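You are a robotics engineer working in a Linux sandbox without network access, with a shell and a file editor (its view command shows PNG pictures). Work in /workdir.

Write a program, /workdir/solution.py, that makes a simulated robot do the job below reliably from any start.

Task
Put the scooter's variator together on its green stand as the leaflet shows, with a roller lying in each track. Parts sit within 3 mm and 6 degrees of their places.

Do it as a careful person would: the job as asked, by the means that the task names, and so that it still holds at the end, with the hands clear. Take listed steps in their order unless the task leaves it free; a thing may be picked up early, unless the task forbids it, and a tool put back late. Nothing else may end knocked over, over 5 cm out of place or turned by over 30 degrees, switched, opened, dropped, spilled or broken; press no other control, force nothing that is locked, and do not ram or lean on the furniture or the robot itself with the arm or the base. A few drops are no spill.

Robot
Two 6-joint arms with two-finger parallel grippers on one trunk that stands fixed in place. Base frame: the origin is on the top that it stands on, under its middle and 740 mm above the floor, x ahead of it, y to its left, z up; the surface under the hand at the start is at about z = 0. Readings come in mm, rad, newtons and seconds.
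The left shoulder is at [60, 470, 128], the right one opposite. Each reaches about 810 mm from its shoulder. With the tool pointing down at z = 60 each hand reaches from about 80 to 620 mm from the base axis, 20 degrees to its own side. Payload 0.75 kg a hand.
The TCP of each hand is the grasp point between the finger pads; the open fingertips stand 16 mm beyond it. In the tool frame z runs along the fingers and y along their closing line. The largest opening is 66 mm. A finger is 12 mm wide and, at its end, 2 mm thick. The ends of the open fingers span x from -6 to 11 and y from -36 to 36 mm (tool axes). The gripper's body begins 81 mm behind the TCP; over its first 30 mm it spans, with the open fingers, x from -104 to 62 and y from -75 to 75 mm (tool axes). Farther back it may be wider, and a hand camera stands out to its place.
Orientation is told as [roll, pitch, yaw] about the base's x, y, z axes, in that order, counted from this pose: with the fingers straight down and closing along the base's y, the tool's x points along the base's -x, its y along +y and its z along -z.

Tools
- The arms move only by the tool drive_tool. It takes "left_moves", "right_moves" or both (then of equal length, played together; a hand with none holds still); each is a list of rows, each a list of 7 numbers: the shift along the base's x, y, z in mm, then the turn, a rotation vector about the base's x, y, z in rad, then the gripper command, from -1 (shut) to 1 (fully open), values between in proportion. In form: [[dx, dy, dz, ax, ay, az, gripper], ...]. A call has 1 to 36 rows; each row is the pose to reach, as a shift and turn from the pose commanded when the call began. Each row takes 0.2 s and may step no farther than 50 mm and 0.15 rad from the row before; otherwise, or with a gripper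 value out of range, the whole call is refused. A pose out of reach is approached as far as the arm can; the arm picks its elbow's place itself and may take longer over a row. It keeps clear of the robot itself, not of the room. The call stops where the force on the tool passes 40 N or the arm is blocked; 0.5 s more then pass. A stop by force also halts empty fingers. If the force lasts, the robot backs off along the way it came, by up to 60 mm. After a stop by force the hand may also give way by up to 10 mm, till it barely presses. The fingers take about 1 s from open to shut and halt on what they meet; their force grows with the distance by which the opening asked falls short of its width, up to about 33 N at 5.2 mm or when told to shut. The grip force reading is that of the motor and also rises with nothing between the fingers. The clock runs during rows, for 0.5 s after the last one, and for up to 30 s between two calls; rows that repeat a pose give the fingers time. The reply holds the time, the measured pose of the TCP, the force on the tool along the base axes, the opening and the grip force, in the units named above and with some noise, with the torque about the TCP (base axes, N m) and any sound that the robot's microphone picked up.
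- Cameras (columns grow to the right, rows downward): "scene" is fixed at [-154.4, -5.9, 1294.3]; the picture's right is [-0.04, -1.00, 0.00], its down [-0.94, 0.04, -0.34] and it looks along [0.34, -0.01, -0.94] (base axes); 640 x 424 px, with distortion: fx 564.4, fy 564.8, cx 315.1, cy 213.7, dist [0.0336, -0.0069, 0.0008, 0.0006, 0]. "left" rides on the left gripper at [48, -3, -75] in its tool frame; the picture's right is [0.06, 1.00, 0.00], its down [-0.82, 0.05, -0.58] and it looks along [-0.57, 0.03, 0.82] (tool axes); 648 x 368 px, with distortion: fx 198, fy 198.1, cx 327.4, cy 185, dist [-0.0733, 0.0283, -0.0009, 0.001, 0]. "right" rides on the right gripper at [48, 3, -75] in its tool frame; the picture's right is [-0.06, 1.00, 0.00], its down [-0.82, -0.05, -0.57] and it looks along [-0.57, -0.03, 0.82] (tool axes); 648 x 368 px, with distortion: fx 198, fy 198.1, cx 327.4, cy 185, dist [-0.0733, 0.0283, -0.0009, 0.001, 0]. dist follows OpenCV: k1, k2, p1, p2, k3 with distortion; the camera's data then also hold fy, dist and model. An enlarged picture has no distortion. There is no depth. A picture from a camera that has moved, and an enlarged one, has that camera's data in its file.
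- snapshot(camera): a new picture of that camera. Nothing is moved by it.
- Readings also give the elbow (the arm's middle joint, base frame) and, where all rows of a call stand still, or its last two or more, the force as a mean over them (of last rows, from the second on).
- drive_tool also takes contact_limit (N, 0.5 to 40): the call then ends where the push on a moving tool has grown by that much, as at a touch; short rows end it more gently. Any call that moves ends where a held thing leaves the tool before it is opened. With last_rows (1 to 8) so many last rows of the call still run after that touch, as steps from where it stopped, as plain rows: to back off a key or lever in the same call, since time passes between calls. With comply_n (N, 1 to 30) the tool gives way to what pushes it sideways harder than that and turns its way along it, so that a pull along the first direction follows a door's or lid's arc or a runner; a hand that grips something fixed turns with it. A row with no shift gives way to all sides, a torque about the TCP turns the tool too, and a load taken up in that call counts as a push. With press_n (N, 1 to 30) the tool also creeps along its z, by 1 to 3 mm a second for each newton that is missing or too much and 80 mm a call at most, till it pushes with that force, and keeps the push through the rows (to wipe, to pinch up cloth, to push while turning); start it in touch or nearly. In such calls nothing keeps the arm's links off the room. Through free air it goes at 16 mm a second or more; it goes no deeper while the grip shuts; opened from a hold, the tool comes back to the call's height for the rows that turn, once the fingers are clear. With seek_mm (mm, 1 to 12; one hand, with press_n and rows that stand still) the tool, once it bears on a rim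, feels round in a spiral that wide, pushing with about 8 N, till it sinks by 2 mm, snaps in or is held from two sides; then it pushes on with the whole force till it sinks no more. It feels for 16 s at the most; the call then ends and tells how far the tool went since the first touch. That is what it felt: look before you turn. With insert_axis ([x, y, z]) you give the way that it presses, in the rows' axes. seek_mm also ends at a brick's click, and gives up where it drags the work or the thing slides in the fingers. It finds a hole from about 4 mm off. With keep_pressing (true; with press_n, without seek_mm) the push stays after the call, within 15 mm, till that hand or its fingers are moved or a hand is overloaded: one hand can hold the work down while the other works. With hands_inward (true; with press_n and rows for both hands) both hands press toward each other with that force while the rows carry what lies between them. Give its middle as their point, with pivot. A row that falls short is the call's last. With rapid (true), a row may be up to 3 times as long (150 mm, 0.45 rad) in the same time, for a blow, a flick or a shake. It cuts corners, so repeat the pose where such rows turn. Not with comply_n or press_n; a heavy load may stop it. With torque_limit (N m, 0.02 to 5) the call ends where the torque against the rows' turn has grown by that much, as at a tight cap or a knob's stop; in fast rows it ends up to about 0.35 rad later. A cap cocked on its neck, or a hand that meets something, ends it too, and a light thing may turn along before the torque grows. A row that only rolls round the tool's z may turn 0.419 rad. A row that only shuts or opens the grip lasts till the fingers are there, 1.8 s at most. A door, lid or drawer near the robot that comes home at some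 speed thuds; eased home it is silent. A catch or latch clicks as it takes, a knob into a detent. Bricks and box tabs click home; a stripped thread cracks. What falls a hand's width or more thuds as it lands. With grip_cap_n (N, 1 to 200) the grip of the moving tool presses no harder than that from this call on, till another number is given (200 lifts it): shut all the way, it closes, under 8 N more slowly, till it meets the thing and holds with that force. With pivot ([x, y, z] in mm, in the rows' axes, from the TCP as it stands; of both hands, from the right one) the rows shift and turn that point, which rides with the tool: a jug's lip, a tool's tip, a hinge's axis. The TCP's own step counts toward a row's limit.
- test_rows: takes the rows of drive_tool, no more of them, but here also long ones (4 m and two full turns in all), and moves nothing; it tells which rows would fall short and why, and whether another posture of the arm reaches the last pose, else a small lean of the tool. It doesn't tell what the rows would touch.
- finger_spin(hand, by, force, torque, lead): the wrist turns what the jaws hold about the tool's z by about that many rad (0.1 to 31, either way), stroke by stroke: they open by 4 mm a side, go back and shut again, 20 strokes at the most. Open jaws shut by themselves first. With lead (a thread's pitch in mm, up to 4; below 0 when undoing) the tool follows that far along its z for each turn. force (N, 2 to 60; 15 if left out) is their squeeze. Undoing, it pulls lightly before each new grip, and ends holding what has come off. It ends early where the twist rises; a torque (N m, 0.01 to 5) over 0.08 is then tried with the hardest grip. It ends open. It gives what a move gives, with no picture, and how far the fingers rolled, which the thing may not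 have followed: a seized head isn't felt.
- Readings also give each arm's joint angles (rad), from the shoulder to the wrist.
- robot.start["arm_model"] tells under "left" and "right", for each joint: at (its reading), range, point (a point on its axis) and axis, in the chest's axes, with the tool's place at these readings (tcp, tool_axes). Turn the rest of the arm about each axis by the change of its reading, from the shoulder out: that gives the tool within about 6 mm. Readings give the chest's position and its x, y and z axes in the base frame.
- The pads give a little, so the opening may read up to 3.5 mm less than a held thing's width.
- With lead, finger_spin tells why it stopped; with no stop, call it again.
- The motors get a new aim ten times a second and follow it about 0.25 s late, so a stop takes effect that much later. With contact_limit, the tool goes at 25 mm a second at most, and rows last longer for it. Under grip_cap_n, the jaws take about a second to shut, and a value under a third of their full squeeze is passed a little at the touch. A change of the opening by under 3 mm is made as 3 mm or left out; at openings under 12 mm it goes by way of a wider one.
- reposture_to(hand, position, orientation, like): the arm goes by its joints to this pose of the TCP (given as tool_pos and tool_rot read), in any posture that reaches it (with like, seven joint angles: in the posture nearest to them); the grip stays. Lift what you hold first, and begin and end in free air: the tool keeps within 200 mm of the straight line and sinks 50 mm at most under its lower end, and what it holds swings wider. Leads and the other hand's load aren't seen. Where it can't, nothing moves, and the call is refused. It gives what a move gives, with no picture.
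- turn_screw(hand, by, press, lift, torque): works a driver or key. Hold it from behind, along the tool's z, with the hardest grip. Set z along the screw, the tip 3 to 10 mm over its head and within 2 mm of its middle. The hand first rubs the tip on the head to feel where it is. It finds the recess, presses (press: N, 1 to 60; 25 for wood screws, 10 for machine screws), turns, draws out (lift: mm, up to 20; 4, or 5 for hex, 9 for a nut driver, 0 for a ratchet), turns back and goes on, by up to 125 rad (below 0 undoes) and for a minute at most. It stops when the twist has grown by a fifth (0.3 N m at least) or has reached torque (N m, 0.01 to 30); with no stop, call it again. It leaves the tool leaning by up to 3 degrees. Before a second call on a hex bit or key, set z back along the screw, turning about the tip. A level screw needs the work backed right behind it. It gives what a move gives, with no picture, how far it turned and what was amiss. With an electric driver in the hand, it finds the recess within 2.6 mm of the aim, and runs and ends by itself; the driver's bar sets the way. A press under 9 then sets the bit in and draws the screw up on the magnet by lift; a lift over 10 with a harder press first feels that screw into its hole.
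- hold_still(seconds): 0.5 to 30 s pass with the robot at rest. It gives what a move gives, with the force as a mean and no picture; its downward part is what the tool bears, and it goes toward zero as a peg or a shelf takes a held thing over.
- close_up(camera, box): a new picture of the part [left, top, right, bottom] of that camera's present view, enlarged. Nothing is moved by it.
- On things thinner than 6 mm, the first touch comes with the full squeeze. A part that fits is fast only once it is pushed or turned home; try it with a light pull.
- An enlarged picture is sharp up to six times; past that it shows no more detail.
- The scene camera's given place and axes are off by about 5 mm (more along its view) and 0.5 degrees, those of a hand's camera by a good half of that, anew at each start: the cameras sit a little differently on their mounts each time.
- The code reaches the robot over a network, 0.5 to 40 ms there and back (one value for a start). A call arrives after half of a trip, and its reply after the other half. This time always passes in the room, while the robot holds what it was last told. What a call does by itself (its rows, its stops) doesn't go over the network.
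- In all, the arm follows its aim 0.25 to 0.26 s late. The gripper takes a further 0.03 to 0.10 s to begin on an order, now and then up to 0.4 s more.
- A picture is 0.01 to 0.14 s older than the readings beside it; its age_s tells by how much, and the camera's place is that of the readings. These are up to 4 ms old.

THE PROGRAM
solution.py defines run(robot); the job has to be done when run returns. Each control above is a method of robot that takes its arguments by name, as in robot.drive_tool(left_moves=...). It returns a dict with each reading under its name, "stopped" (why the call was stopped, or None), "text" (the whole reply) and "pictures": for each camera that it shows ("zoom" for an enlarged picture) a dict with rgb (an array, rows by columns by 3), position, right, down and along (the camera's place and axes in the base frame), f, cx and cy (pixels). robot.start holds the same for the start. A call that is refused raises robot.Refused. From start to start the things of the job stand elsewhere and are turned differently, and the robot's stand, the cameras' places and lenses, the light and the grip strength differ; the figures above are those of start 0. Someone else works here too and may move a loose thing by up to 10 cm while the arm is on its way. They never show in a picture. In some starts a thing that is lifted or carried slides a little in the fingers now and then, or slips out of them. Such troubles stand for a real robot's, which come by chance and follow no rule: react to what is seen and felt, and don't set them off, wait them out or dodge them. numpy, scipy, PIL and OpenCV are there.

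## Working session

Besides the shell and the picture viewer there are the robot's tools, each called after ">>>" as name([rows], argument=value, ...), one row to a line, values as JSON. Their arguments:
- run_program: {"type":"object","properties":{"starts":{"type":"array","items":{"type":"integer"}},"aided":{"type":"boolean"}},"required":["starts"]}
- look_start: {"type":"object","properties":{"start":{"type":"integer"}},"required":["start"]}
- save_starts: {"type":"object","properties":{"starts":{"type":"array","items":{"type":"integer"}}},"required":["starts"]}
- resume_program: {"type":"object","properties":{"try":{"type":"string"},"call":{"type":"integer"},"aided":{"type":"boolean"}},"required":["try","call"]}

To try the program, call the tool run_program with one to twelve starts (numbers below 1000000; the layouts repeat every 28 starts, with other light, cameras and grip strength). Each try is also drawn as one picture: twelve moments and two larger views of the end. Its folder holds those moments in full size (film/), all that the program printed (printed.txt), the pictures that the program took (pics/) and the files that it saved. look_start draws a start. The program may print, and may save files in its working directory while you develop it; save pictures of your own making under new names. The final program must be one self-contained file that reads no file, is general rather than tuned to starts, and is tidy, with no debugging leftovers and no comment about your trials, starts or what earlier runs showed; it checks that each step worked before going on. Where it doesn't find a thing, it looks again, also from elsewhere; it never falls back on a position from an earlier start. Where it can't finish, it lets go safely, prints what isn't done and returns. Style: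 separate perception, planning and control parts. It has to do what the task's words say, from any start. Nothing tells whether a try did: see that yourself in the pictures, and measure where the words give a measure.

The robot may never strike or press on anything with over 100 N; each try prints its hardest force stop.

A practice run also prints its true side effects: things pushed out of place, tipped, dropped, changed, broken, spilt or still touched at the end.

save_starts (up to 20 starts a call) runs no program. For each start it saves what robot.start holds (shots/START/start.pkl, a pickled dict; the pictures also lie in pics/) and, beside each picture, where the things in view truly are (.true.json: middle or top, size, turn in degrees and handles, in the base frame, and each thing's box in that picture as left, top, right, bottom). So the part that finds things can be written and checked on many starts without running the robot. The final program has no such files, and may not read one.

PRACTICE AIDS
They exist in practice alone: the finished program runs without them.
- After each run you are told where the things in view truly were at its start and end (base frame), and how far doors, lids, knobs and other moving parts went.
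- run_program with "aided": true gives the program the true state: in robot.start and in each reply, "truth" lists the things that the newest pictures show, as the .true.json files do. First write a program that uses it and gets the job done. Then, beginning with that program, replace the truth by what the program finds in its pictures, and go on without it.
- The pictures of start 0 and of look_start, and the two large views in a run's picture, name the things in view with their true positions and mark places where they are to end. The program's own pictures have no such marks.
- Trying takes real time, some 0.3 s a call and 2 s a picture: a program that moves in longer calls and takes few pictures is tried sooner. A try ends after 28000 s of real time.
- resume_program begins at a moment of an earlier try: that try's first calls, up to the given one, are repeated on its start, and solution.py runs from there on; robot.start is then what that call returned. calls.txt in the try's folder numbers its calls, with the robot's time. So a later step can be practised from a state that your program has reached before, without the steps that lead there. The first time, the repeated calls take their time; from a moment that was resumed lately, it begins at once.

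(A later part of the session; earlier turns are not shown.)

```bash
cd /workdir && cat src/d_finders.py src/e_chain.py src/f_calibration.py
```

```text
# ----------------------------------------------------------------------------------------------
# Perception: finding the fingers, the pulley and the parts. Poses are in the frame of `view.pose`.
# ----------------------------------------------------------------------------------------------

def match(view, mesh, place, spread, search=0., others=(), centre=(0, 0, 0), **options):
    """Fits a shape that is expected at `place`, first looking for it up to `search` mm around."""
    covers = view.covers_with(others)
    start = expected = inv(view.pose) @ place
    if search:
        radius = search * view.f[0] / max(apply(expected, centre)[2], 20)
        start, _ = search_shift(view, mesh, expected, radius, covers, centre=centre)
        start = pose(expected[:3, :3], apply(start, centre) - expected[:3, :3] @ centre)
    fit = fit_shape(view, mesh, start, spread, covers, expected=expected, **options)
    return fit._replace(pose=view.pose @ fit.pose)


def find_fingers(view, expected, width):
    """The hand's pose in the camera's frame, from the outline of the open fingers."""
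    mesh = finger_mesh(width)
    fits = []
    for depth in np.arange(-9, 10, 3):
        start = shift(z=depth) @ expected
        samples = edge_samples(view, mesh, start, count=100, outline_only=True)
        start, _ = search_shift(view, mesh, start, 0.1 * view.f[0], samples=samples)
        fits.append(fit_shape(view, mesh, pose(expected[:3, :3], start[:3, 3]), spread_of(0.3, 5), expected=expected,
                              reaches=(16, 12, 8, 6, 4, 4, 3, 3, 3), outline_only=True))
    return max(fits, key=lambda fit: fit.score)


def find_stand(view, base):
    """The middle of the greenest patch of the stand's size on the work top."""
    cell = 4.
    xs, ys = np.meshgrid(np.arange(120, 480, cell), np.arange(-400, 400, cell), indexing='ij')
    grid = apply(base, np.stack([xs, ys, np.full_like(xs, 19)], -1))
    pixels = view.pixels_of(grid)
    red, green, blue = np.moveaxis(np.log(view.sample(pixels)), -1, 0)
    greenness = np.clip(green - (red + blue) / 2, 0, 0.25) * view.inside(pixels)
    radius = np.hypot(*np.mgrid[-20:21, -20:21]) * cell
    ring = (((radius > 50) & (radius < 75)) - 1.5 * (radius < 35)).astype(np.float32)
    response = cv2.filter2D(greenness.astype(np.float32), -1, ring, borderType=cv2.BORDER_CONSTANT)
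    return grid[np.unravel_index(response.argmax(), response.shape)] * [1, 1, 0]


def find_pulley(view, place, turns=(0,), mesh=PULLEY):
    """The pulley's pose, looked for round a rough place, nearer and farther too, and at each of these turns."""
    centre, expected, starts = 50 * Z, inv(view.pose) @ place, []
    middle = apply(expected, centre)
    for depth in (0, -18, 18, -36):
        found = [search_shift(view, mesh, shift(*depth * unit(middle)) @ expected @ pose(rot_z(turn)),
                              45 * view.f[0] / middle[2], view.covers, 5, centre) for turn in turns]
        starts += [start for start, _ in sorted(found, key=lambda pair: -pair[1])[:5]]
    for _ in range(3):
        fits = [fit_shape(view, mesh, start, spread_of(6, 20), view.covers, WIDE) for start in starts]
        best = max(fits, key=lambda fit: fit.score * (fit.count > 120))
        starts = [best.pose]
    return best._replace(pose=view.pose @ best.pose)


def track_pulley(view, place, others, meshes):
    """The pulley's fit, as one of these shapes, where it last stood or, if that fit is poor, round about there."""
    fits, searches = [], ((spread_of(1, 2), 0, NARROW), (spread_of([1, 1, 5], 8), 15, WIDE))
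    for (spread, search, reaches), mesh in product(searches, meshes):
        if all(fit.score < 0.65 for fit in fits):
            fits.append(match(view, mesh, place, spread, search, others, PULLEY_MIDDLE, reaches=reaches))
    return max(fits, key=lambda fit: fit.score * is_pulley(fit))


def is_pulley(fit):
    return fit.score > 0.45 and fit.count > 120


def find_leaflet(view):
    """The pose of the middle of the leaflet's foot, from the step in brightness along its rim; None if unclear."""
    half, up = LEAFLET_WIDTH / 2, unit(np.array([1, 0, LEAFLET_SLOPE]))
    rim = [(Y * y, up, -X) for y in np.linspace(-half + 8, half - 8, 24)]
    rim += [(Y * half * side + up * s, -side * Y, side * Y) for side in (-1, 1) for s in np.linspace(8, 150, 10)]
    probes = np.array([[point + 4 * inward, point + 4 * outward] for point, inward, outward in rim])
    shifts = np.array(list(product(range(150, 240, 3), range(-100, 101, 3), [0])))
    whiteness, best = np.log(view.rgb[..., 2] + np.float32(8)), (3., None)
    for turn in np.radians(np.arange(-8, 8.1, 1.6)):
        pixels = view.pixels_of(probes @ rot_z(turn).T + shifts[:, None, None])
        values = view.sample(pixels, whiteness)
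        scores = np.sum(np.clip(values[..., 0] - values[..., 1], -0.6, 0.6) * view.inside(pixels).all(-1), axis=1)
        if scores.max() > best[0]:
            best = scores.max(), pose(rot_z(turn), shifts[scores.argmax()])
    return best[1]


def likeness(kind, colours):
    """How much each colour stands out in the way that this kind of part does."""
    red, green, blue = np.moveaxis(np.log(colours + np.float32(8)), -1, 0)
    if kind in ('slide', 'plate'):
        return -(red + green) / 2
    return {'roller': red - green, 'collar': green - blue, 'boss': 1.5 * blue - 0.5 * red}[kind]


def find_spots(view, kind, middle, radius, least=0.12):
    """Places round a point where a small patch has the colour of this kind of part, the clearest first."""
    cell, length, blur, height = {'plate': (4, 29, 4, 20), 'boss': (1, 51, 4, 30)}.get(kind, (1, 35, 3, 14))
    steps = np.arange(-radius, radius + 1, cell)
    grid = np.stack(np.meshgrid(middle[0] + steps, middle[1] + steps, [height], indexing='ij'), -1)[:, :, 0]
    pixels = view.pixels_of(grid)
    colours = cv2.GaussianBlur(view.rgb.astype(np.float32), (0, 0), 0.7)
    value = likeness(kind, view.sample(pixels, colours))
    value[~view.inside(pixels)] = np.median(likeness(kind, colours))
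    background = np.full_like(value, -np.inf)
    for angle in np.arange(12) * np.pi / 12:
        ends = [np.round(length // 2 * (1 + s * np.array([np.cos(angle), np.sin(angle)]))).astype(int) for s in (-1, 1)]
        line = cv2.line(np.zeros((length, length), np.uint8), *(end.tolist() for end in ends), 1)
        background = np.maximum(background, cv2.morphologyEx(value, cv2.MORPH_OPEN, line))
    response = cv2.GaussianBlur(value - background, (0, 0), blur)
    peaks = (response >= cv2.dilate(response, np.ones((21, 21), np.uint8))) & (response > least)
    spots = grid[peaks][np.argsort(-response[peaks])]
    return spots[~hidden(apply(inv(view.pose), spots), view.covers)]


def colour_fit(view, kind, place, covers):
    """How well the part's colour fills its shape and ends at its outline, up to 1; 0 if it is not that part's."""
    mesh, seen = MESHES[kind], inv(view.pose) @ place
    distance, steps = np.linalg.norm(seen[:3, 3]), np.linspace(-1, 1, 35) * (mesh.radius + 4)
    grid = np.stack(np.meshgrid(steps, steps, [distance]), -1).reshape(-1, 3) @ swing(Z, seen[:3, 3]).T
    pixels = view.project(grid)
    on = hidden(3 * grid, [(mesh, seen)])
    near, around = (cv2.dilate(on.reshape(35, 35).astype(np.uint8), np.ones((n, n), np.uint8)).ravel() for n in (3, 7))
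    framed = view.inside(pixels) & ~hidden(grid, view.covers)
    if framed[on].mean() < 0.8:
        return 0.
    shown = framed & ~hidden(grid * (1 - 5 / distance), covers)
    if shown[on].mean() < (0.7 if kind == 'boss' else 0.25):
        return 0.
    on, off = on & shown, (around > near) & framed
    red, green, blue = np.log(view.sample(pixels, view.rgb) + 8.).T
    if kind == 'boss':
        steely = np.percentile(blue[on], 93) > np.median(blue[off]) and np.percentile((red - blue)[on], 10) < 0.3
        return steely * (0.55 if on_pulley(place[:3, 3]) else 0.8)
    if kind == 'plate':
        return 0.8 * (np.mean((np.abs(red - blue) > 0.7)[on]) < 0.03)
    orange = np.mean((red - green > 0.9 * (green - blue))[on]) > 0.25
    if kind in ('roller', 'collar') and orange != (kind == 'roller'):
        return 0.
    value, least = red - blue, 0.17
    if kind == 'slide':
        value, least = (-(red + green) / 2, 0.4) if on_pulley(place[:3, 3]) else (0.5 * red + 2.5 * blue - 4 * green, 0.2)
    inner, outer = np.median(value[on]), np.median(value[off])
    level = (inner + outer) / 2
    return float(np.mean(value[on] > level) - np.mean(value[off] > level)) if inner - outer > least else 0.


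def reaches_at(scale):
    """How far to look for a part's edges, round by round, in a picture with so many pixels a millimetre."""
    return [max(round(mm * scale), 3) for mm in (2.5, 2, 1.5, 1.2, 0.9, 0.6, 0.4, 0, 0)]


def recognise(view, kind, spot, scene, known=None):
    """The part of this kind that rests near a spot (or still has about its `known` pose), or None."""
    mesh, others, to_camera, eye = MESHES[kind], scene.bodies(), inv(view.pose), view.pose[:3, 3]
    covers = view.covers_with(others)
    scale = view.f[0] / np.linalg.norm(spot - eye)
    radius = {'roller': 9, 'slide': 9, 'collar': 14}.get(kind, 22) * scale

    def located(place):
        found, quality = search_shift(view, mesh, to_camera @ place, radius, covers, max(round(scale), 3))
        return quality, pose(place[:3, :3], view.at_height((view.pose @ found)[:3, 3], place[2, 3]))

    def refined(place, tilt=1., sink=0.6):
        spread = spread_of([tilt, tilt, 15], [8, 8, sink], place[:3, :3].T)
        return match(view, mesh, place, spread, others=others, reaches=reaches_at(scale))

    def bevel_evidence(fit):
        expected_up = Z if known is None else known[:3, 2]
        return (fit.score - 0.4) * fit.count * (1 + 0.1 * fit.pose[:3, 2] @ (Z + expected_up))
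    guesses = []
    for (matrix, lift, span), floor in product(RESTS[kind], scene.floors_near(spot, 25)):
        for yaw in np.radians(np.arange(0, span, {'slide': 20, 'roller': 15}.get(kind, 10))):
            quality, place = located(pose(rot_z(yaw) @ matrix, view.at_height(spot, floor + lift)))
            if floor in scene.floors_near(place[:3, 3], 7):
                guesses.append((quality, place))
    guesses = sorted(guesses, key=lambda guess: -guess[0])[:20 if kind == 'slide' else 8]
    fits = [refined(place) for _, place in guesses + ([] if known is None else [located(known)])]
    rated = []
    for fit in sorted(fits, key=evidence, reverse=True)[:4]:
        if kind == 'slide':
            fit = max(fit, refined(fit.pose @ UPSIDE_DOWN), key=bevel_evidence)
        depths = (0,) if known is None else (0, -3, 3, -7, 7)
        starts = [shift(*depth * unit(spot - eye)) @ fit.pose for depth in depths if fit.score > 0.3]
        leaning = max((refined(start, 8, 2) for start in starts), key=lambda fit: fit.score, default=fit)
        fit = leaning if leaning.score > fit.score + 0.06 else fit
        colour = colour_fit(view, kind, fit.pose, covers) if fit.score > 0.45 else 0
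        colour = max(colour, {'slide': 0.7, 'boss': 0.55}.get(kind, 0) * (known is not None))
        rated.append((evidence(fit) * colour, colour, fit))
    _, colour, fit = max(rated, key=lambda entry: entry[0], default=(0, 0, None))
    return Part(kind, fit.pose) if is_part(colour, fit) else None


def is_part(colour, fit):
    return colour > 0.5 and fit.score + 0.5 * colour > 0.95


def find_held(view, kind, hand, expected, others, radius):
    """The pose in the hand of a part that the fingers hold up to `radius` mm off what is expected, or None."""
    axes = expected[:3, :3].T
    starts = [turned(expected, rot(Y * turn)) for turn in ((0,) if kind == 'roller' else (0, -0.15, 0.15))]
    fits = [match(view, MESHES[kind], hand @ start, spread_of([1.5, 6, 3], [3, 0.6, 1.5], axes), search, others,
                  reaches=WIDE) for start in starts for search in (0, radius)]
    best = max(fits, key=lambda fit: fit.score * np.sqrt(fit.count))
    return inv(hand) @ best.pose if best.score > 0.4 else None


def lies_in(seat, place, distance, degrees):
    """Whether a part's pose is this near to that of its seat."""
    error = inv(seat.pose) @ place
    turn = np.arccos(min(abs(error[2, 2]), 1))
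    if seat.kind in SPINS:
        turn = min(np.linalg.norm(rotvec(rot_z(spin) @ error[:3, :3])) for spin in SPINS[seat.kind])
    return np.linalg.norm(error[:3, 3]) < distance and turn < np.radians(degrees)


def is_seated(view, seat, others):
    """Whether a part is seen to lie in this seat."""
    spread = spread_of(2, [2, 2, 1.5], seat.pose[:3, :3].T)
    fit = max((match(view, MESHES[seat.kind], seat.pose, spread, search, others) for search in (0, 3)),
              key=lambda fit: fit.score)
    coloured = seat.kind == 'boss' or colour_fit(view, seat.kind, fit.pose, view.covers_with(others)) > 0.3
    return coloured and fit.score > 0.52 and lies_in(seat, fit.pose, 2.5, 5.5)


def stray_spots(view, kind, scene):
    """Where to look for a stray: all round the pulley for a grey part, else where its colour is unaccounted for."""
    if kind in ('boss', 'plate'):
        return apply(scene.pulley, [62 * Z] + [rot_z(angle) @ [28, 0, 62] for angle in TRACK_ANGLES])
    steps = np.arange(-50, 51.)
    grid = np.stack(np.meshgrid(steps, steps, [62]), -1)[:, :, 0]
    points = apply(scene.pulley, grid)
    value = likeness(kind, view.sample(view.pixels_of(points), view.rgb))
    known = hidden(2 * apply(inv(view.pose), points.reshape(-1, 3)), view.covers_with(scene.bodies()[1:]))
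    value[known.reshape(value.shape) | (np.hypot(grid[..., 0], grid[..., 1]) > 48)] = np.median(value)
    return [points.reshape(-1, 3)[cv2.GaussianBlur(value, (0, 0), 4).argmax()]]


def refit(view, kind, place, others):
    """Fits a part that need not rest squarely, from about this pose."""
    scale = view.f[0] / np.linalg.norm((place - view.pose)[:3, 3])
    spread = spread_of(6, [1.5, 1.5, 3], place[:3, :3].T)
    return max((match(view, MESHES[kind], shift(z=height) @ place, spread, search, others, reaches=reaches_at(scale))
                for height in (-3, 0, 3) for search in (0, 3)), key=evidence)


def find_stray(view, kind, spot, scene):
    """The fit of a part of this kind that lies anyhow near a spot, or has stuck over a seat there; or None."""
    mesh, others, eye = MESHES[kind], scene.bodies(), view.pose[:3, 3]
    scale = view.f[0] / np.linalg.norm(spot - eye)
    covers, step = view.covers_with(others), max(round(scale), 3)
    discount(view, covers, step)
    guesses = [search_shift(view, mesh, inv(view.pose) @ pose(axes, spot + height * Z), 15 * scale, view.covers, step)
               for axes, height in zip(Rotation.random(600, random_state=0).as_matrix(), cycle((-3, 4, 11)))]
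    starts = [view.pose @ place for place, _ in sorted(guesses, key=lambda guess: -guess[1])[:20]]
    starts += [shift(z=height) @ seat.pose for seat in map(scene.seat, scene.vacant()[:1])
               if seat.kind == kind and np.linalg.norm((seat.pose[:3, 3] - spot)[:2]) < 15 for height in range(2, 25, 4)]
    fits = [match(view, mesh, start, spread_of(15, 6), 0, others, reaches=reaches_at(scale)) for start in starts]
    fits = [refit(view, kind, fit.pose, others) for fit in sorted(fits, key=evidence, reverse=True)[:5]]
    rated = [(colour_fit(view, kind, fit.pose, covers), fit) for fit in fits]
    colour, fit = max(rated, key=lambda entry: entry[0] * evidence(entry[1]))
    return fit if is_part(colour, fit) and not scene.is_in_line(Part(kind, fit.pose), eye) else None


def find_leaning(view, kind, spot, scene):
    """The part of this kind that leans on something near a spot, outside the pulley; or None."""
    fit = find_stray(view, kind, spot, scene)
    return Part(kind, fit.pose) if fit and np.linalg.norm((fit.pose - scene.pulley)[:2, 3]) > 35 else None


def find_again(view, part, scene):
    """The part as a closer view shows it, or None if it is gone."""
    kind, spot = part.kind, part.pose[:3, 3]
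    if on_pulley(spot):
        fit = refit(view, kind, part.pose, scene.bodies())
        return Part(kind, fit.pose) if fit.score > 0.45 else None
    seen = recognise(view, kind, spot, scene, part.pose)
    return seen if seen or kind == 'slide' else find_leaning(view, kind, spot, scene)
# ----------------------------------------------------------------------------------------------
# Kinematics
# ----------------------------------------------------------------------------------------------

SIDES = ('right', 'left')
JOINTS = [0, 1, 3, 4, 5, 6]
DOWN = np.diag([-1., 1., -1.])


def read_pose(reply, side):
    matrix = Rotation.from_euler('xyz', reply[side + '_tool_rot']).as_matrix() @ DOWN
    return pose(matrix, reply[side + '_tool_pos'])


class Chain:
    """One arm's six joints, from the robot's own model of them."""

    def __init__(self, start, side):
        model = start['arm_model'][side]
        chest = shift(*start['chest position'])
        self.side = side
        self.at, self.limits = np.array(model['at'])[JOINTS], np.array(model['range'])[JOINTS]
        self.points, self.axes = apply(chest, model['point'])[JOINTS], unit(np.array(model['axis'])[JOINTS])
        self.tool = chest @ pose(orthonormal(np.transpose(model['tool_axes'])), model['tcp'])
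        self.wrist = inv(self.tool) @ np.r_[self.points[4], 1]
        self.crosses = np.array([np.cross(np.eye(3), axis) for axis in self.axes])

    def frames(self, q):
        """The tool's pose, and a point on each joint's axis with that axis."""
        angles = (q - self.at)[:, None, None]
        turns = np.eye(3) + np.sin(angles) * self.crosses + (1 - np.cos(angles)) * self.crosses @ self.crosses
        matrix, origin, points, axes = np.eye(3), np.zeros(3), np.empty((6, 3)), np.empty((6, 3))
        for j, turn in enumerate(turns):
            points[j], axes[j] = matrix @ self.points[j] + origin, matrix @ self.axes[j]
            matrix = matrix @ turn
            origin = points[j] - matrix @ self.points[j]
        return pose(matrix, origin) @ self.tool, points, axes

    def forward(self, q):
        return self.frames(q)[0]

    def jacobian(self, q, offset=np.eye(4)):
        """The pose `offset` on the tool, and how it turns (first three rows) and shifts with each joint."""
        tool, points, axes = self.frames(q)
        place = tool @ offset
        return place, np.r_[axes.T, np.cross(axes, place[:3, 3] - points).T]

    def solve(self, goal, q):
        """The joints for a tool pose, in the posture of q; None where there are none."""
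        for _ in range(30):
            place, jacobian = self.jacobian(q)
            step = np.linalg.solve(jacobian, np.r_[rotvec(goal @ inv(place)), goal[:3, 3] - place[:3, 3]])
            size = np.abs(step).max()
            q = q + step * min(1, 0.5 / max(size, 1e-9))
            if size < 1e-4:
                return q
        return None

    def upright_posture(self, goal):
        """The joints for a tool pose with the elbow up, the wrist bent and all well within their ranges; else None."""
        wrist = goal @ self.wrist
        offset = wrist[:3] - self.points[1]
        upper, fore = np.linalg.norm(np.diff(self.points[[1, 2, 4]], axis=0), axis=1)
        if not 0.3 < np.linalg.norm(offset) / (upper + fore) < 0.975:
            return None
        azimuth = heading(offset)
        q = self.solve(goal, np.array([azimuth, 0.3, 1.3, 0, 1.5, wrap(azimuth - heading(goal[:, 1]) + np.pi / 2)]))
        if q is None:
            return None
        q = wrap(q)
        return q if q[4] > 0.1 and np.all((q > self.limits[:, 0] + 0.12) & (q < self.limits[:, 1] - 0.12)) else None

    def joints_of(self, reply):
        """The joint readings, sharpened by the finer reading of the tool's place."""
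        q = np.array(reply[self.side + '_joint angles'])[JOINTS]
        read, (place, jacobian) = read_pose(reply, self.side), self.jacobian(q)
        weighted = jacobian.T * np.repeat([1 / 0.0007 ** 2, 1 / 0.12 ** 2], 3)
        error = np.r_[rotvec(read @ inv(place)), read[:3, 3] - place[:3, 3]]
        return q + np.linalg.solve(weighted @ jacobian + np.eye(6) / 0.0006 ** 2, weighted @ error)


class Calibration:
    """How the arms truly stand in the pulley's frame, worked out from sightings of the pulley.

    The unknowns are a correction of the robot's place and, for each arm, the offsets of its joint
    readings and a correction of its camera's mount.
    """

    DEVIATIONS = np.r_[0.002, 0.002, 0.05, 15, 15, 2,
                       [0.02, 0.01, 0.01, 0.05, 0.02, 0.04, 0.005, 0.005, 0.005, 2.5, 2.5, 2.5] * 2]
    NOISE = np.repeat([0.0025, 0.35], 3)
    MIDDLE = np.array([0, 0, 55.])

    def __init__(self, start):
        self.chains = {side: Chain(start, side) for side in SIDES}
        self.told_mounts = {side: inv(chain.forward(chain.joints_of(start))) @ View(start['pictures'][side]).pose
                            for side, chain in self.chains.items()}
        self.rough_base, self.sightings = np.eye(4), []
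        self.adopt(np.zeros(30))

    @staticmethod
    def columns(side):
        return np.arange(12) + 6 + 12 * SIDES.index(side)

    def adopt(self, errors):
        self.errors, self.base = errors, step_pose(errors[:6]) @ self.rough_base
        self.offsets = {side: errors[self.columns(side)[:6]] for side in SIDES}
        self.mounts = {side: self.told_mounts[side] @ step_pose(errors[self.columns(side)[6:]]) for side in SIDES}

    def camera(self, side, q):
        return self.base @ self.chains[side].forward(q + self.offsets[side]) @ self.mounts[side]

    def misfit(self, side, q, camera):
        """How far a sighting lies from the model, and how the unknowns would change that."""
        base = self.base
        tool, points, axes = self.chains[side].frames(q + self.offsets[side])
        expected = base @ tool @ self.mounts[side]
        error = camera @ inv(expected)

        def turns(about, through):
            return np.r_[about.T, np.cross(about, self.MIDDLE - through).T]

        def shifts(along):
            return np.r_[np.zeros((3, 3)), along]
        jacobian = np.zeros((6, 30))
        jacobian[:, :6] = np.c_[turns(np.eye(3), np.zeros(3)), shifts(np.eye(3))]
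        jacobian[:, self.columns(side)] = np.c_[turns(axes @ base[:3, :3].T, apply(base, points)),
                                                turns(expected[:3, :3].T, expected[:3, 3]),
                                                shifts(expected[:3, :3])]
        residual = np.r_[rotvec(error), apply(error, self.MIDDLE) - self.MIDDLE]
        return residual / self.NOISE, jacobian / self.NOISE[:, None]

    def agreeing(self, side):
        """How many of an arm's sightings the model accounts for."""
        return sum(np.linalg.norm(self.misfit(*sighting)[0]) < 8 for sighting in self.sightings if sighting[0] == side)

    def add(self, side, q, camera):
        """Takes in that the camera truly stood at this pose when the joints read q."""
        if not self.sightings:
            moved = camera @ inv(self.camera(side, q))
            self.rough_base = pose(rot_z(heading(moved[:, 0])), moved[:3, 3] * [1, 1, 0])
            self.adopt(self.errors)
        self.sightings.append((side, q, camera))
        for k in range(8):
            normal, pull = np.diag(self.DEVIATIONS ** -2.), -self.errors / self.DEVIATIONS ** 2
            for sighting in self.sightings:
                residual, jacobian = self.misfit(*sighting)
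                weight = 1 / (1 + residual @ residual / 30) if k else 1
                normal, pull = normal + weight * jacobian.T @ jacobian, pull + weight * jacobian.T @ residual
            self.adopt(self.errors + np.linalg.solve(normal, pull))
```

```bash
cd /workdir && cat src/g_terrain.py src/h_plans.py
```

```text
# ----------------------------------------------------------------------------------------------
# Planning: the room that the hand needs and the room that there is
# ----------------------------------------------------------------------------------------------

ROOMS = np.array([0, 1, 2, 5, 10])


@cache
def hand_points(opening):
    """Points on the hand, in its own frame, and for each the index of the room that it needs."""
    points = [[x, side * (opening / 2 + y), -back]
              for back in (0, 3, 6, 10, 14, 19, 25, 32, 40, 49, 59, 70, 81) for side in (-1, 1)
              for x in np.linspace(-5 - 0.367 * back, 5 + 0.226 * back, 5) for y in (0.1 * back, 1.5 + 0.366 * back)]
    for backs, xs, ys in (((92, 127), (-25, 25), (-75, 75)), ((86, 125), (35, 62), (-24, 24)),
                          ((104, 145), (-107, -45), (-32, 32)), ((150, 220), (-40, 40), (-40, 40))):
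        points += [[x, y, -back] for back in backs for x in np.linspace(*xs, 4) for y in np.linspace(*ys, 9)]
    points = np.array(points)
    return points, 2 + np.digitize(-points[:, 2], [22, 75])


class Terrain:
    """A map of how high things stand, one cell a millimetre, widened by each of the ROOMS."""

    CORNER, SIZE = np.array([-480, -640]), (860, 1440)

    def __init__(self, base, scene, without=None):
        cells = np.moveaxis(np.indices(self.SIZE, np.float32), 0, -1) + self.CORNER.astype(np.float32)

        def distance(point):
            return np.hypot(cells[..., 0] - point[0], cells[..., 1] - point[1])
        height = (BOARD_TOP * on_board(cells)).astype(np.float32)
        for mesh, place in [(RAILS, np.eye(4)), *scene.bodies(without)]:
            height = np.maximum(height, self.tops(mesh, place))
        foot, half = (shift(165), 280) if scene.leaflet is None else (scene.leaflet, LEAFLET_WIDTH / 2 + 3)
        behind, beside = np.moveaxis((cells - foot[:2, 3]) @ foot[:2, :2], -1, 0)
        card = LEAFLET_SLOPE * (behind + 3) * (np.abs(beside) < half)
        to_mast, to_pole = distance(base[:3, 3]), distance(apply(base, -10 * X))
        mast = np.select([to_pole < 22, to_mast < 34, to_mast < 48], [2000, 98, 52])
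        ahead, aside = np.abs(np.moveaxis((cells - base[:2, 3]) @ base[:2, :2] - [60, 0], -1, 0))
        aside = np.abs(aside - 470)
        octagon = np.max([ahead, aside, (ahead + aside) / np.sqrt(2)], axis=0)
        feet = np.select([octagon < 70, octagon < 102], [200, 14])
        self.height = np.max([height, card, mast, feet], axis=0).astype(np.float32)
        self.widened = np.array([cv2.dilate(self.height, cv2.getStructuringElement(cv2.MORPH_ELLIPSE, (2 * r + 1,) * 2))
                                 for r in ROOMS])
        # The robot lets nothing but the fingertips, and those only low down, come close to the mast's foot.
        self.widened[-2:] = np.maximum(self.widened[-2:], [55 * (to_mast < 58), 55 * (to_mast < 70)])

    def tops(self, mesh, place):
        corners = apply(place, mesh.vertices)[mesh.faces[mesh.normals @ place[2, :3] > 0.02]]
        height = np.zeros(self.SIZE, np.float32)
        for face in corners[np.argsort(corners[..., 2].max(1))]:
            cv2.fillConvexPoly(height, np.round(face[:, :2] - self.CORNER).astype(np.int32)[:, ::-1].copy(),
                               float(face[:, 2].max()))
        return height

    def cell(self, points):
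        return tuple(np.clip(np.round(points[..., :2] - self.CORNER).astype(int), 0, np.array(self.SIZE) - 1).T)

    def headroom(self, points, rooms):
        """By how much each of these points clears what is under and beside it."""
        return points[:, 2] - self.widened[(rooms, *self.cell(points))] - 0.7 * ROOMS[rooms]

    def level_floor(self, point, radius):
        """The floor's height if it is flat and bare this far round a point, else None."""
        i, j = self.cell(point)
        patch = self.height[i - radius:i + radius + 1, j - radius:j + radius + 1]
        return float(patch.max()) if patch.size and np.ptp(patch) < 0.1 and patch.max() < BOARD_TOP + 1 else None
# ----------------------------------------------------------------------------------------------
# Planning: grasps, places to set a part down, and ways. Poses are the hand's, in the pulley's frame.
# ----------------------------------------------------------------------------------------------

HOVER = 24.

# A plan takes a part by `grasp` and carries it to `hover`, over a free `spot` or else over the seat.
Grasp = namedtuple('Grasp', 'hand width opening lean cost')
Plan = namedtuple('Plan', 'arm grasp hover spot')


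def hand_axes(yaw, lean):
    """The hand pointing down, leaned so that its tips point along the yaw."""
    return rot_z(yaw) @ rot(-Y * lean) @ DOWN


def raised(place, by):
    return shift(z=by) @ place


def stands(kind, axes):
    """Whether a part lies on one of its ends, not on its side."""
    return kind == 'plate' or abs(axes[2, 2]) > 0.7


def turns_left(kind, axes):
    """How many quarter turns a part lacks of lying as it will in the pulley."""
    if kind == 'roller':
        return int(stands(kind, axes))
    return 2 * int(axes[2, 2] < 0 and kind in SPINS) if stands(kind, axes) else 1


def stance(part):
    """Axes of the part as it lies: z up, and x along its own z unless that stands upright."""
    axes, standing = part.pose[:3, :3], stands(*part)
    along = axes[:, 0 if standing else 2]
    if part.kind == 'slide' or standing:
        k = 2 if standing else np.argmax(np.abs(axes[2, :2]))
        up = axes[:, k] * np.sign(axes[2, k])
    else:
        up = unit(Z - along * along[2])
    return np.c_[along, np.cross(up, along), up]


def grasps(part, for_seat):
    """The ways to take a part: those fit for seating it, or else all that hold it safely."""
    kind, frame, mesh = part.kind, stance(part), MESHES[part.kind]
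    standing = stands(*part)
    yaws = range(0, 360, 15 if standing and kind != 'slide' else 90)
    leans = (0, 10, -10, 20, -20) + (30, -30, 40, -40, 45, -45, 50, -50) * (kind != 'plate')
    depths = {'collar': (1, -1.5), 'plate': (2.3,), 'slide': (1.5, -1.5)}.get(kind, (3.5, 1))
    if for_seat:
        yaws = {'roller': (90, 270), 'slide': (0, 180)}.get(kind, yaws)
        leans = leans if kind == 'roller' else (0,)
        depths = {'boss': (-2.5,), 'roller': (-3,), 'slide': (-1,)}.get(kind, depths[:1])
    middle = apply(part.pose, Z * 6.5 * (kind == 'plate'))
    ends = [middle + 9 * way for way in ([frame[:, 2]] if standing else [frame[:, 0], -frame[:, 0]])]
    for yaw, lean in product(np.radians(yaws), np.radians(leans)):
        axes = frame @ hand_axes(yaw, lean)
        width = 22.9 if kind == 'plate' else np.ptp(mesh.vertices @ (part.pose[:3, :3].T @ axes[:, 1]))
        safe_depths = depths if kind in ('slide', 'collar') or abs(lean) > 0.5 else depths[:1]
        flat_faces = kind == 'slide' or abs(axes[:, 1] @ part.pose[:3, 2]) > 0.7
        play = (0, 3.5, -3.5, 6.5, -6.5) if not for_seat and (flat_faces or not standing) else (0,)
        anchors = ends if kind == 'boss' and not flat_faces else [middle]
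        for anchor, depth, aside, spare in product(anchors, safe_depths, play, (11, 6)):
            cost = (abs(lean) + 0.5 * (spare < 8) + 0.3 * (kind == 'slide' and width > 11.6) + (width > 30)
                    + 0.2 * depths.index(depth) + 0.1 * abs(aside))
            tips = anchor + depth * axes[:, 2] + aside * np.cross(axes[:, 1], frame[:, 2])
            yield Grasp(pose(axes, tips), width, width + spare, lean, cost)


def pinches(part):
    """The ways to take a part that lies anyhow: by any two opposite sides, towards their upper end."""
    axes, points = part.pose[:3, :3], MESHES[part.kind].vertices @ part.pose[:3, :3].T
    top = axes[:, 2] * np.copysign(1, axes[2, 2])
    upper = {'slide': 3 * Z, 'collar': 2 * top, 'roller': 4 * top, 'boss': 12 * top * top[2]}[part.kind]
    spins = np.radians(range(0, 360, 90 if part.kind == 'slide' else 10))
    lines = [(axes @ rot_z(spin) @ X, upper) for spin in spins] + [(way * top, 5 * Z) for way in (1, -1)]
    for (closing, anchor), lean, depth, spare in product(lines, np.radians(range(-30, 31, 15)), (6, 4, 2), (9, 6, 3.5)):
        width, ahead = np.ptp(points @ closing), rot(closing * lean) @ unit(closing * closing[2] - Z)
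        if abs(closing[2]) < 0.65 and width < 30:
            hand = pose(np.c_[np.cross(closing, ahead), closing, ahead], part.pose[:3, 3] + anchor + depth * ahead)
            yield Grasp(hand, width, width + spare, 0, angle_between(ahead, -Z) + 1 / depth + 2 / spare)


def drawn_back(hand, by):
    """The hand raised in the plane of its pads, so that they keep clear of what lies between them."""
    return shift(*by * unit(Z - hand[:3, 1] * hand[2, 1])) @ hand


def off_mast(arm, hand):
    """The level shift, in the plane of the pads, that a hand needs before it may rise beside the mast's foot."""
    offset, along = (hand - arm.calibration.base)[:3, 3] * [1, 1, 0], unit(np.cross(hand[:3, 1], Z))
    return along * (along @ unit(offset)) * max(82 - np.linalg.norm(offset), 0)


def hover_for(arm, grasp):
    """The hand's pose from which it goes down to a grasp."""
    return shift(*off_mast(arm, grasp.hand)) @ drawn_back(grasp.hand, HOVER)


def seatings(seat, held):
    """The poses of the hand that put a part, held in it at this pose, in its seat."""
    if seat.kind == 'roller':
        both = [hand_axes(heading(seat.pose[:, 0]) + flip, 0) for flip in (0, np.pi)]
        return [pose(axes, seat.pose[:3, 3] - axes @ held[:3, 3]) for axes in both]
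    if held[2, 2] > 0:
        held = held @ UPSIDE_DOWN
    spins = SPINS.get(seat.kind, np.radians(range(0, 360, 30)))
    return [seat.pose @ pose(rot_z(spin)) @ inv(held) for spin in spins]


def strain(arm, hand):
    """How awkward a pose is to work at and to lift from; None if it is out of reach or the wrist too straight."""
    q, lifted = arm.joints_for(hand), arm.joints_for(raised(hand, HOVER + 15))
    if q is None or lifted is None or min(q[4], lifted[4]) < 0.4:
        return None
    return 0.04 * q[5] ** 2 + 0.1 * q[3] ** 2 + max(0.7 - q[4], 0) + max(1 - q[2], 0) + 0.05 * np.abs(q - arm.q).sum()


class Planner:
    """Plans the next move of one part among the others; after `failures` with it, in other ways."""

    def __init__(self, arms, terrain, part, failures=0):
        self.arms, self.terrain, self.part, self.failures = arms, terrain, part, failures
        self.spots, self.astray = {}, on_pulley(part.pose[:3, 3])
        lowest = apply(part.pose, MESHES[part.kind].vertices)[:, 2].min()
        self.sunk = np.clip(min(terrain.height[terrain.cell(part.pose[:3, 3])], BOARD_TOP) - lowest, 0, 9)

    def has_room(self, hand, opening, least=0):
        points, rooms = hand_points(round(opening))
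        return self.terrain.headroom(apply(hand, points), np.maximum(rooms, least)).min() > 0

    def reachable_grasps(self, arm, for_seat):
        options = pinches(self.part) if self.astray and self.part.kind != 'plate' else grasps(self.part, for_seat)
        rated = [(strain(arm, grasp.hand), grasp) for grasp in options
                 if self.has_room(drawn_back(grasp.hand, self.sunk + HOVER * self.astray), grasp.opening + 8 * self.astray)]
        whims = np.random.default_rng(self.failures).uniform(0, 0.5 * self.failures, len(rated))
        return sorted((grasp._replace(cost=grasp.cost + cost + whim + self.crowding(grasp))
                       for (cost, grasp), whim in zip(rated, whims) if cost is not None), key=lambda grasp: grasp.cost)

    def crowding(self, grasp):
        """How tight a grasp is. In the pulley the fingers may have to brush past things."""
        if not self.astray:
            return 0.7 * (not self.has_room(raised(grasp.hand, self.sunk + 2.2), grasp.opening, 3))
        points = apply(grasp.hand, hand_points(round(grasp.opening))[0])
        return sum(weight * np.clip(-self.terrain.headroom(points, room), 0, 3).sum()
                   for room, weight in enumerate((0.15, 0.04, 0.02)))

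    def plans(self, seat):
        """Plans that bring the part nearer to its seat, or out of the pulley if it is astray there; the best first."""
        lacking = 0 if self.astray else turns_left(self.part.kind, self.part.pose)
        direct = () if lacking or self.astray else islice(self.seating_plans(seat), 10)
        if self.failures < 2:
            yield from direct
        options = [(arm, grasp) for arm in self.arms for grasp in self.reachable_grasps(arm, False)]
        for turning, handy in ((True, True), (True, False), (False, True)) if lacking else ((False, True),):
            rated = [(grasp.cost + (grasp.lean - turn) ** 2 * turning + grasp.lean ** 2 * turning
                      + 0.15 * self.arms.index(arm), turn, arm, grasp)
                     for arm, grasp in options for turn in ((-np.pi / 2, np.pi / 2) if turning else (0,))
                     if not turning or self.helps(grasp, turn, lacking)]
            for _, turn, arm, grasp in sorted(rated, key=lambda entry: entry[0]):
                spots = [spot for spot in self.free_spots(arm, handy)
                         if turning or np.linalg.norm(spot - self.part.pose[:3, 3]) > 50]
                end = self.set_down(arm, inv(grasp.hand) @ self.part.pose, grasp.lean - turn, grasp.opening, spots)
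                if end:
                    yield Plan(arm, grasp, raised(end[0], 10), end[1])
        yield from direct

    def seating_plans(self, seat):
        arm, clear = self.arms[0], SHAFT_TOP + 12 - apply(seat.pose, MESHES[seat.kind].vertices)[:, 2].min()
        for grasp in self.reachable_grasps(arm, True):
            rated = [(strain(arm, raised(hand, seat.entry)), hand)
                     for hand in seatings(seat, inv(grasp.hand) @ self.part.pose)]
            rated = [entry for entry in rated if entry[0] is not None]
            if rated:
                yield Plan(arm, grasp, raised(min(rated, key=lambda entry: entry[0])[1], clear), None)

    def helps(self, grasp, turn, lacking):
        """Whether this quarter turn about the closing line sets the part more nearly right, fingers on top."""
        after = pose(hand_axes(0, grasp.lean - turn)) @ inv(grasp.hand) @ self.part.pose
        return (abs(grasp.lean - turn) < 0.9 and turns_left(self.part.kind, after) < lacking
                and (self.part.kind != 'boss' or after[2, 3] < 0))

    def free_spots(self, arm, handy):
        """Bare places that this arm reaches, and the seating arm too if they are to be `handy`."""
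        if (arm, handy) not in self.spots:
            shoulders = [a.shoulder() for a in ((arm, self.arms[0]) if handy else (arm,))]
            rated = []
            for x, y in product(range(130, 460, 12), range(-330, 330, 12)):
                spot = apply(arm.calibration.base, [x, y, 0])
                farthest = max(np.linalg.norm((spot - shoulder)[:2]) for shoulder in shoulders)
                floor = self.terrain.level_floor(spot, RADII[self.part.kind] + 8) if farthest < 560 else None
                if floor is not None:
                    crowded = sum(self.terrain.level_floor(spot, radius) is None for radius in (28, 36, 44))
                    cost = max(farthest - 500, 0) + 15 * crowded + 0.15 * np.linalg.norm(spot) + max(200 - x, 0)
                    rated.append((cost, np.r_[spot[:2], floor]))
            self.spots[arm, handy] = [spot for _, spot in sorted(rated, key=lambda entry: entry[0])][:60]
        return self.spots[arm, handy]

    def trouble_ahead(self, place):
        """How awkward the seating arm will find it to stand the part up, if it is left lying on its side like this."""
        if stands(self.part.kind, place) or self.part.kind == 'roller':
            return 0
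        tops = [place[:3, 2]] if self.part.kind == 'slide' else [place[:3, 2], -place[:3, 2]]
        hands = [pose(hand_axes(heading(-way * top), way * 0.75), place[:3, 3]) for top in tops for way in (1, -1)]
        strains = [strain(self.arms[0], hand) for hand in hands if self.has_room(raised(hand, 4), 23)]
        return min(filter(None, strains), default=9)

    def set_down(self, arm, held, lean, opening, spots, drop=0.):
        """The hand's pose that sets the part down with this lean and the free spot for it, or None."""
        rated = []
        for spot in spots:
            for yaw in heading(spot - arm.shoulder()) + np.radians(range(0, 360, 30)):
                hand = resting(self.part.kind, held, hand_axes(yaw, lean), spot + drop * Z)
                cost = strain(arm, hand) if self.has_room(hand, opening) else None
                if cost is not None:
                    rated.append((cost + self.trouble_ahead(hand @ held), hand, spot))
            if any(cost < 9 for cost, *_ in rated):
                break
        return min(rated, key=lambda entry: entry[0])[1:] if rated else None


def resting(kind, held, axes, spot):
    """The hand's pose, with about these axes, in which the held part rests squarely on a spot."""
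    axes = swing(stance(Part(kind, pose(axes) @ held))[:, 2], Z) @ axes
    part = pose(axes) @ held
    lowest = apply(part, MESHES[kind].vertices)[:, 2].min()
    return pose(axes, spot - np.r_[part[:2, 3], lowest])


def route(arm, terrain, start, goal, opening, load=()):
    """Poses to pass on the way to a goal so that the hand and its load stay clear; None if there are none."""
    if arm.joints_for(goal) is None:
        return None
    points = np.vstack([hand_points(opening)[0]] + [apply(part.pose, MESHES[part.kind].vertices[::3]) for part in load])

    def at_least(place, height):
        return raised(place, max(height - place[2, 3], 0))

    def is_clear(way):
        joints = [arm.q if np.allclose(place, arm.hand()) else arm.joints_for(place) for place in way]
        if any(q is None for q in joints):
            return False
        path = np.array([joints[0]] + [q for a, b in zip(joints, joints[1:]) for q in arm.line(a, b)])
        hands = [arm.hand(a + (b - a) * t) for a, b in zip(path, path[1:]) for t in (0.3, 0.7, 1)]
        return all(terrain.headroom(apply(hand, points), len(ROOMS) - 1).min() > 4 for hand in hands)
    heights = sorted(product((0, 55, 75, 105, 140, 180), repeat=2), key=lambda pair: sum(pair) + abs(pair[0] - pair[1]) / 3)
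    for vias in ([], [pose(end[:3, :3], arm.hub()) for end in (start, goal)]):
        tried = set()
        for pair in heights:
            first, last = at_least(start, pair[0]), at_least(goal, pair[1])
            if (first[2, 3], last[2, 3]) not in tried and is_clear([first, *vias, last]):
                return [first] * int(first[2, 3] > start[2, 3]) + [*vias, last] + [goal] * int(last[2, 3] > goal[2, 3])
            tried.add((first[2, 3], last[2, 3]))
    return None


def vantage(arm, target, distance, yaw, slant, off=10):
    """The hand's pose whose camera sees a target from this far and this slant, `off` degrees beside its tips' way."""
    yaw, slant, off = np.radians([yaw, slant, off])
    axes = hand_axes(yaw, slant - off)
    camera = np.asarray(target) - distance * hand_axes(yaw, slant)[:, 2]
    return pose(axes, camera - axes @ inv(arm.hand_in_camera)[:3, 3])
```

```bash
cd /workdir && cat src/i_arm.py
```

```text
# ----------------------------------------------------------------------------------------------
# Control: one arm with soft, sticking joints, its fingers and its camera
# ----------------------------------------------------------------------------------------------

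FULL_OPENING = 66.
BIAS_LIMITS = np.array([5, 15, 12, 6, 7, 6]) / 1000
SHOULDER, WRIST, TIPS = np.eye(6)[1], np.eye(6)[3:], np.zeros(3)


class Trouble(Exception):
    """A step did not work out."""


class Arm:
    """Moves the hand (origin midway between the fingertips) to true poses in the pulley's frame."""

    def __init__(self, robot, side, calibration):
        self.robot, self.side, self.calibration = robot, side, calibration
        self.chain = calibration.chains[side]
        self.hand_in_camera = inv(calibration.mounts[side]) @ shift(5, 0, 13)
        self.lens = View(robot.start['pictures'][side])
        self.opening, self.bias, self.finger_score = FULL_OPENING, np.zeros(6), 0.5
        self.held = self.grasp = None
        self.note(robot.start)
        self.command = self.q + self.resistance(self.q)[0]

    def note(self, reply):
        self.q, self.width = self.chain.joints_of(reply), reply[self.side + '_width']

    def camera(self, q=None):
        return self.calibration.camera(self.side, self.q if q is None else q)

    def hand(self, q=None):
        return self.camera(q) @ self.hand_in_camera

    def shoulder(self):
        return apply(self.calibration.base, self.chain.points[1])

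    def hub(self):
        """A point in free air from which the hand gets everywhere."""
        return apply(self.calibration.base, [260, np.sign(self.chain.points[1, 1]) * 130, 150])

    def rest(self):
        """Where the hand waits, out of the other's way."""
        return self.calibration.base @ pose(DOWN, [290, np.sign(self.chain.points[1, 1]) * 400, 220])

    def joints_for(self, hand, near=None):
        """The joint readings at which the hand truly has this pose; None if it is out of reach."""
        offsets = self.calibration.offsets[self.side]
        tool = inv(self.calibration.base) @ hand @ inv(self.calibration.mounts[self.side] @ self.hand_in_camera)
        q = self.chain.upright_posture(tool) if near is None else self.chain.solve(tool, near + offsets)
        return None if q is None else q - offsets

    def posture(self, hand):
        """The joint readings for a pose that has been planned, or that lies close by the hand."""
        q = self.joints_for(hand)
        if q is None and np.linalg.norm((hand - self.hand())[:3, 3]) < 60:
            q = self.joints_for(hand, self.q)
        if q is None:
            raise Trouble(f"a pose is out of the {self.side} arm's reach")
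        return q

    def resistance(self, q):
        """How far the command has to lead each joint: against its load, and against its friction."""
        levers = -self.chain.jacobian(q)[1][5] / 100
        load = np.array([0, 5.2, 0, 0, 0, 0]) - levers * [0, 5.2, 3.7, 6, 5.5, 0]
        friction = np.array([5.2, 0, 0, 3, 3.1, 6.5]) + np.abs(levers) * [0, 2.9, 3.05, 0, 0, 0]
        return load / 1000 + self.bias, friction / 1000

    def learn(self, lag):
        self.bias = np.clip(self.bias + lag, -BIAS_LIMITS, BIAS_LIMITS)

    def rows_for(self, commands):
        """Rows for drive_tool through these joint commands, none too long, each with its command."""
        rows, last = [], self.command
        for command in commands:
            step = pose_step(inv(self.chain.forward(last)) @ self.chain.forward(command))
            count = int(1 + max(np.linalg.norm(step[:3]) / 0.145, np.linalg.norm(step[3:]) / 48))
            rows += [last + (command - last) * k / count for k in range(1, count + 1)]
            last = command
        return rows

    def moves_to(self, tools):
        origin, grip = self.chain.forward(self.command), float(np.clip(2 * self.opening / FULL_OPENING - 1, -1, 1))
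        return {self.side + '_moves': [[*(tool[:3, 3] - origin[:3, 3]).tolist(), *rotvec(tool @ inv(origin)).tolist(), grip]
                                       for tool in tools]}

    def send(self, commands):
        rows = self.rows_for(commands)
        for first in range(0, len(rows), 36):
            reply = self.robot.drive_tool(**self.moves_to(map(self.chain.forward, rows[first:first + 36])))
            self.note(reply)
            self.command = rows[first:first + 36][-1]
            if reply['stopped'] or any('out of reach' in key for key in reply):
                self.command = self.q + self.resistance(self.q)[0]
                raise Trouble(f"the {self.side} arm was stopped: {reply['stopped'] or 'it can go no farther'}")

    def follow(self, path):
        """Runs through these joint readings, one a row, and leaves each joint at rest in its play."""
        commands, last, lead = [], self.q, np.zeros(6)
        for q in path:
            load, friction = self.resistance(q)
            if np.abs(q - last).max() > 1e-6:
                lead = np.clip((q - last) / 0.0005, -1, 1) * (np.abs(q - last) > 0.0002)
            commands.append(q + load + lead * friction)
            last = q
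        self.send(commands + [commands[-1], last + load])

    def line(self, start, goal, slow=0.):
        """Joint readings along a straight line between two sets of them; the last `slow` mm go slowly."""
        a, b = self.hand(start)[:3, 3], self.hand(goal)[:3, 3]
        length = max(np.linalg.norm(b - a), 1e-6)
        turn = 4 * max(np.linalg.norm(rotvec(inv(self.hand(q)) @ self.hand(q + (goal - start) / 4)))
                       for q in (start, (start + goal) / 2))
        share = max(1 - slow / length, 0)
        fast, gentle = int(np.ceil(share * max(length / 38, turn / 0.125))), int(np.ceil(min(slow, length) / 3))
        path = []
        for t in np.r_[np.linspace(0, share, fast + 1)[1:], np.linspace(share, 1, gentle + 1)[1:]]:
            between = start + (goal - start) * t
            q = self.joints_for(pose(self.hand(between)[:3, :3], a + (b - a) * t), between)
            path.append(between if q is None or np.abs(q - between).max() > 0.7 else q)
        return path

    def path_through(self, goals, slow=0.):
        path = [self.q]
        for k, goal in enumerate(goals, 1):
            q = self.posture(goal)
            path += self.line(path[-1], q, slow if k == len(goals) else 0) + [q] * (k < len(goals))
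        return path[1:]

    def accepts(self, *goals):
        """Whether the robot will let the hand pass through these poses, even if it strays towards the mast or its foot."""
        def strayed(tool):
            nearest = min(-tool[:2, 3], self.chain.points[0, :2] - tool[:2, 3], key=np.linalg.norm)
            return shift(*6 * unit(nearest)) @ tool
        path = self.path_through(goals, HOVER + 12)[::-1]
        tools = [self.chain.forward(q + self.resistance(q)[0]) for q in path[::len(path) // 36 + 1][::-1]]
        return not any('fall short' in key for key in self.robot.test_rows(**self.moves_to(map(strayed, tools))))

    def go(self, *goals, slow=0.):
        """Moves along straight lines through these poses."""
        self.follow(self.path_through(goals, slow))
        if np.linalg.norm(self.hand()[:3, 3] - goals[-1][:3, 3]) > 20:
            raise Trouble(f'the {self.side} hand did not get where it should')

    def come_down(self, *goals):
        """Ends a way with a slow descent in free air, and learns from it how far the joints sag."""
        above = raised(goals[-1], 12)
        self.go(*goals[:-1], above, goals[-1], slow=13)
        aim = self.posture(goals[-1])
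        moved = np.abs(aim - self.posture(above)) > 0.006
        self.learn(0.5 * (aim - self.q) * moved)

    def height_over(self, goal, point):
        return (apply(self.hand(), point) - apply(goal, point))[2]

    def dipped(self, by):
        """The joint readings once the shoulder alone has lowered the hand by this much."""
        return self.q + SHOULDER * 0.01 * by / (self.hand() - self.hand(self.q + 0.01 * SHOULDER))[2, 3]

    def miss(self, goal, point, q):
        """How far a point that rides with the hand is from plumb over its place, and the turn lacking (mm at 30 mm)."""
        hand = self.hand(q)
        return np.r_[(apply(goal, point) - apply(hand, point))[:2], 30 * rotvec(goal @ inv(hand))[2]]

    def wrist_step(self, goal, point, q):
        """The change of the wrist's joints, which stick least, that makes up for the miss at these readings."""
        miss = self.miss(goal, point, q)
        slopes = np.array([miss - self.miss(goal, point, q + 1e-4 * joint) for joint in WRIST]) / 1e-4
        return np.linalg.solve(slopes @ slopes.T + 20 * np.eye(3), slopes @ miss) @ WRIST

    def sway(self, q, swing, pace, count):
        """Sways the wrist ever less widely about these readings, which frees it, and a part, from friction."""
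        load, friction = self.resistance(q)
        middle = q + load + SHOULDER * friction * (q[1] > self.q[1] + 0.001)
        offsets = [(1 - k / count) * np.sign(np.cos(k * pace + np.radians([-45, 45, 135]))) for k in range(count + 1)]
        self.send([middle + swing * (offset * [0.8, 1, 1.2]) @ WRIST for offset in offsets] + [q + load])

    def trim(self, goal, point, q):
        aim = self.q + self.wrist_step(goal, point, q)
        self.sway(aim, 0.017, np.pi, 10)
        self.learn(0.3 * np.clip(aim - self.q, -0.004, 0.004) * WRIST.sum(0))

    def align(self, goal, point, tolerance, over=0.):
        """Sets the hand `over` a goal so that a point that rides with it gets there by the shoulder alone."""
        for attempt in range(10):
            height = self.height_over(goal, point)
            q = self.dipped(height * (over > 0))
            tilt, miss = angle_between(self.hand()[:3, 2], goal[:3, 2]), self.miss(goal, point, q)
            if np.linalg.norm(miss[:2]) > 4 or tilt > 0.04 or (over and not -3 < height - over < 5):
                self.come_down(raised(goal, over))
            elif np.linalg.norm(miss) > tolerance * (1 + attempt / 4):
                self.trim(goal, point, q)
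            else:
                return
        raise Trouble(f'the {self.side} hand does not settle where it should')

    def dip(self, goal, point):
        """Lowers a point that rides with the hand by the shoulder alone, so that no other joint jerks it aside."""
        height = self.height_over(goal, point)
        self.follow(np.linspace(self.q, self.dipped(height), int(abs(height) / 2.5) + 2)[1:])

    def lower(self, goal, point):
        """Takes a point that rides with the hand slowly to its place, turning only in the arm's own plane."""
        axis = self.calibration.base[:3, :3] @ self.chain.frames(self.q)[2][1]
        hand = turned(self.hand(), rot(axis * (axis @ rotvec(goal @ inv(self.hand())))))
        self.go(shift(*(apply(goal, point) - apply(hand, point))) @ hand, slow=100)

    def touch_down(self, goal):
        """Lowers the fingertips to a goal, urging them on if friction holds them a little short of it."""
        self.lower(goal, TIPS)
        short = self.height_over(goal, TIPS)
        if 1.8 < short < 8:
            self.dip(raised(goal, -min(0.6 * short, 2.5)), TIPS)

    def ease_in(self, goal, point):
        """Presses lightly and sways while a held part stands on an edge short of its goal; tells whether it is there."""
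        for swing in (0.018, 0.027):
            height = self.height_over(goal, point)
            if height > 1.8:
                q = self.dipped(min(height, 4))
                self.sway(q + self.wrist_step(goal, point, self.dipped(1)), swing, np.pi / 2, 16)
                if 3.5 < self.height_over(goal, point) < height - 2:
                    self.lower(goal, point)
        return self.height_over(goal, point) < 1.8

    def lift(self, by):
        """Raises the hand by this much, or as nearly as the arm reaches."""
        goals = (raised(self.hand(), share * by) for share in (1, 0.7, 0.4))
        goal = next((goal for goal in goals if self.joints_for(goal) is not None), None)
        if goal is not None:
            self.go(goal)

    def jump(self, q):
        """Goes to these joint readings in free air by the robot's own way, which also makes the command known."""
        q = q + self.resistance(q)[0]
        tool = self.chain.forward(q)
        angles = Rotation.from_matrix(tool[:3, :3] @ DOWN).as_euler('xyz')
        reply = self.robot.reposture_to(hand=self.side, position=tool[:3, 3].tolist(),
                                        orientation=angles.tolist(), like=np.insert(q, 2, 0).tolist())
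        self.note(reply)
        self.command = q

    def settle(self):
        """Waits for the arm, which after a wide move comes to rest later than its readings do."""
        self.note(self.robot.hold_still(seconds=3))

    def back_off(self):
        """Gets the hand up into free air and the command known again."""
        if self.hand()[2, 3] < 125:
            self.lift(35)
        self.bias = np.zeros(6)
        self.jump(self.q)

    def load(self):
        return [self.held] if self.held else []

    def let_go(self, spare):
        """Opens the fingers by this much; gives the part where it is left."""
        part, self.held = Part(self.held.kind, self.hand() @ self.held.pose), None
        self.grip(self.grasp.width + spare)
        return part

    def grip(self, opening):
        self.opening = opening
        self.send([self.command])

    def look(self, point=None, radius=None):
        """An enlarged picture that shows `radius` mm round a point, or else the whole view."""
        camera, size = self.camera(), self.lens.size
        if point is None:
            picture = self.robot.snapshot(camera=self.side)['pictures'][self.side]
        else:
            seen = apply(inv(camera), point)
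            half = size / size[1] * np.clip(radius * self.lens.f[1] / max(seen[2], 1), size[1] / 12, size[1] / 2)
            middle = np.clip(self.lens.project(seen), half, size - half)
            box = np.round(np.r_[middle - half, middle + half]).astype(int).tolist()
            picture = self.robot.close_up(camera=self.side, box=box)['pictures']['zoom']
        view = View(picture)
        view.pose, view.covers = camera, [(finger_mesh(self.width), self.hand_in_camera)]
        return view

    def measure_fingers(self):
        if self.finger_score < 0.9:
            fit = find_fingers(self.look(self.hand()[:3, 3], 33), self.hand_in_camera, self.width)
            if fit.score > self.finger_score:
                self.hand_in_camera, self.finger_score = fit.pose, fit.score

    def look_at_held(self, others=()):
        """Notes how the part lies in the fingers now; tells whether it was seen there."""
        kind, expected = self.held
        for radius in (6, 15) * (self.width > 5):
            view = self.look(apply(self.hand(), expected[:3, 3]), RADII[kind] + radius)
            place = find_held(view, kind, self.hand(), expected, others, radius)
            if place is not None:
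                self.held = Part(kind, place)
                return True
        return False
```

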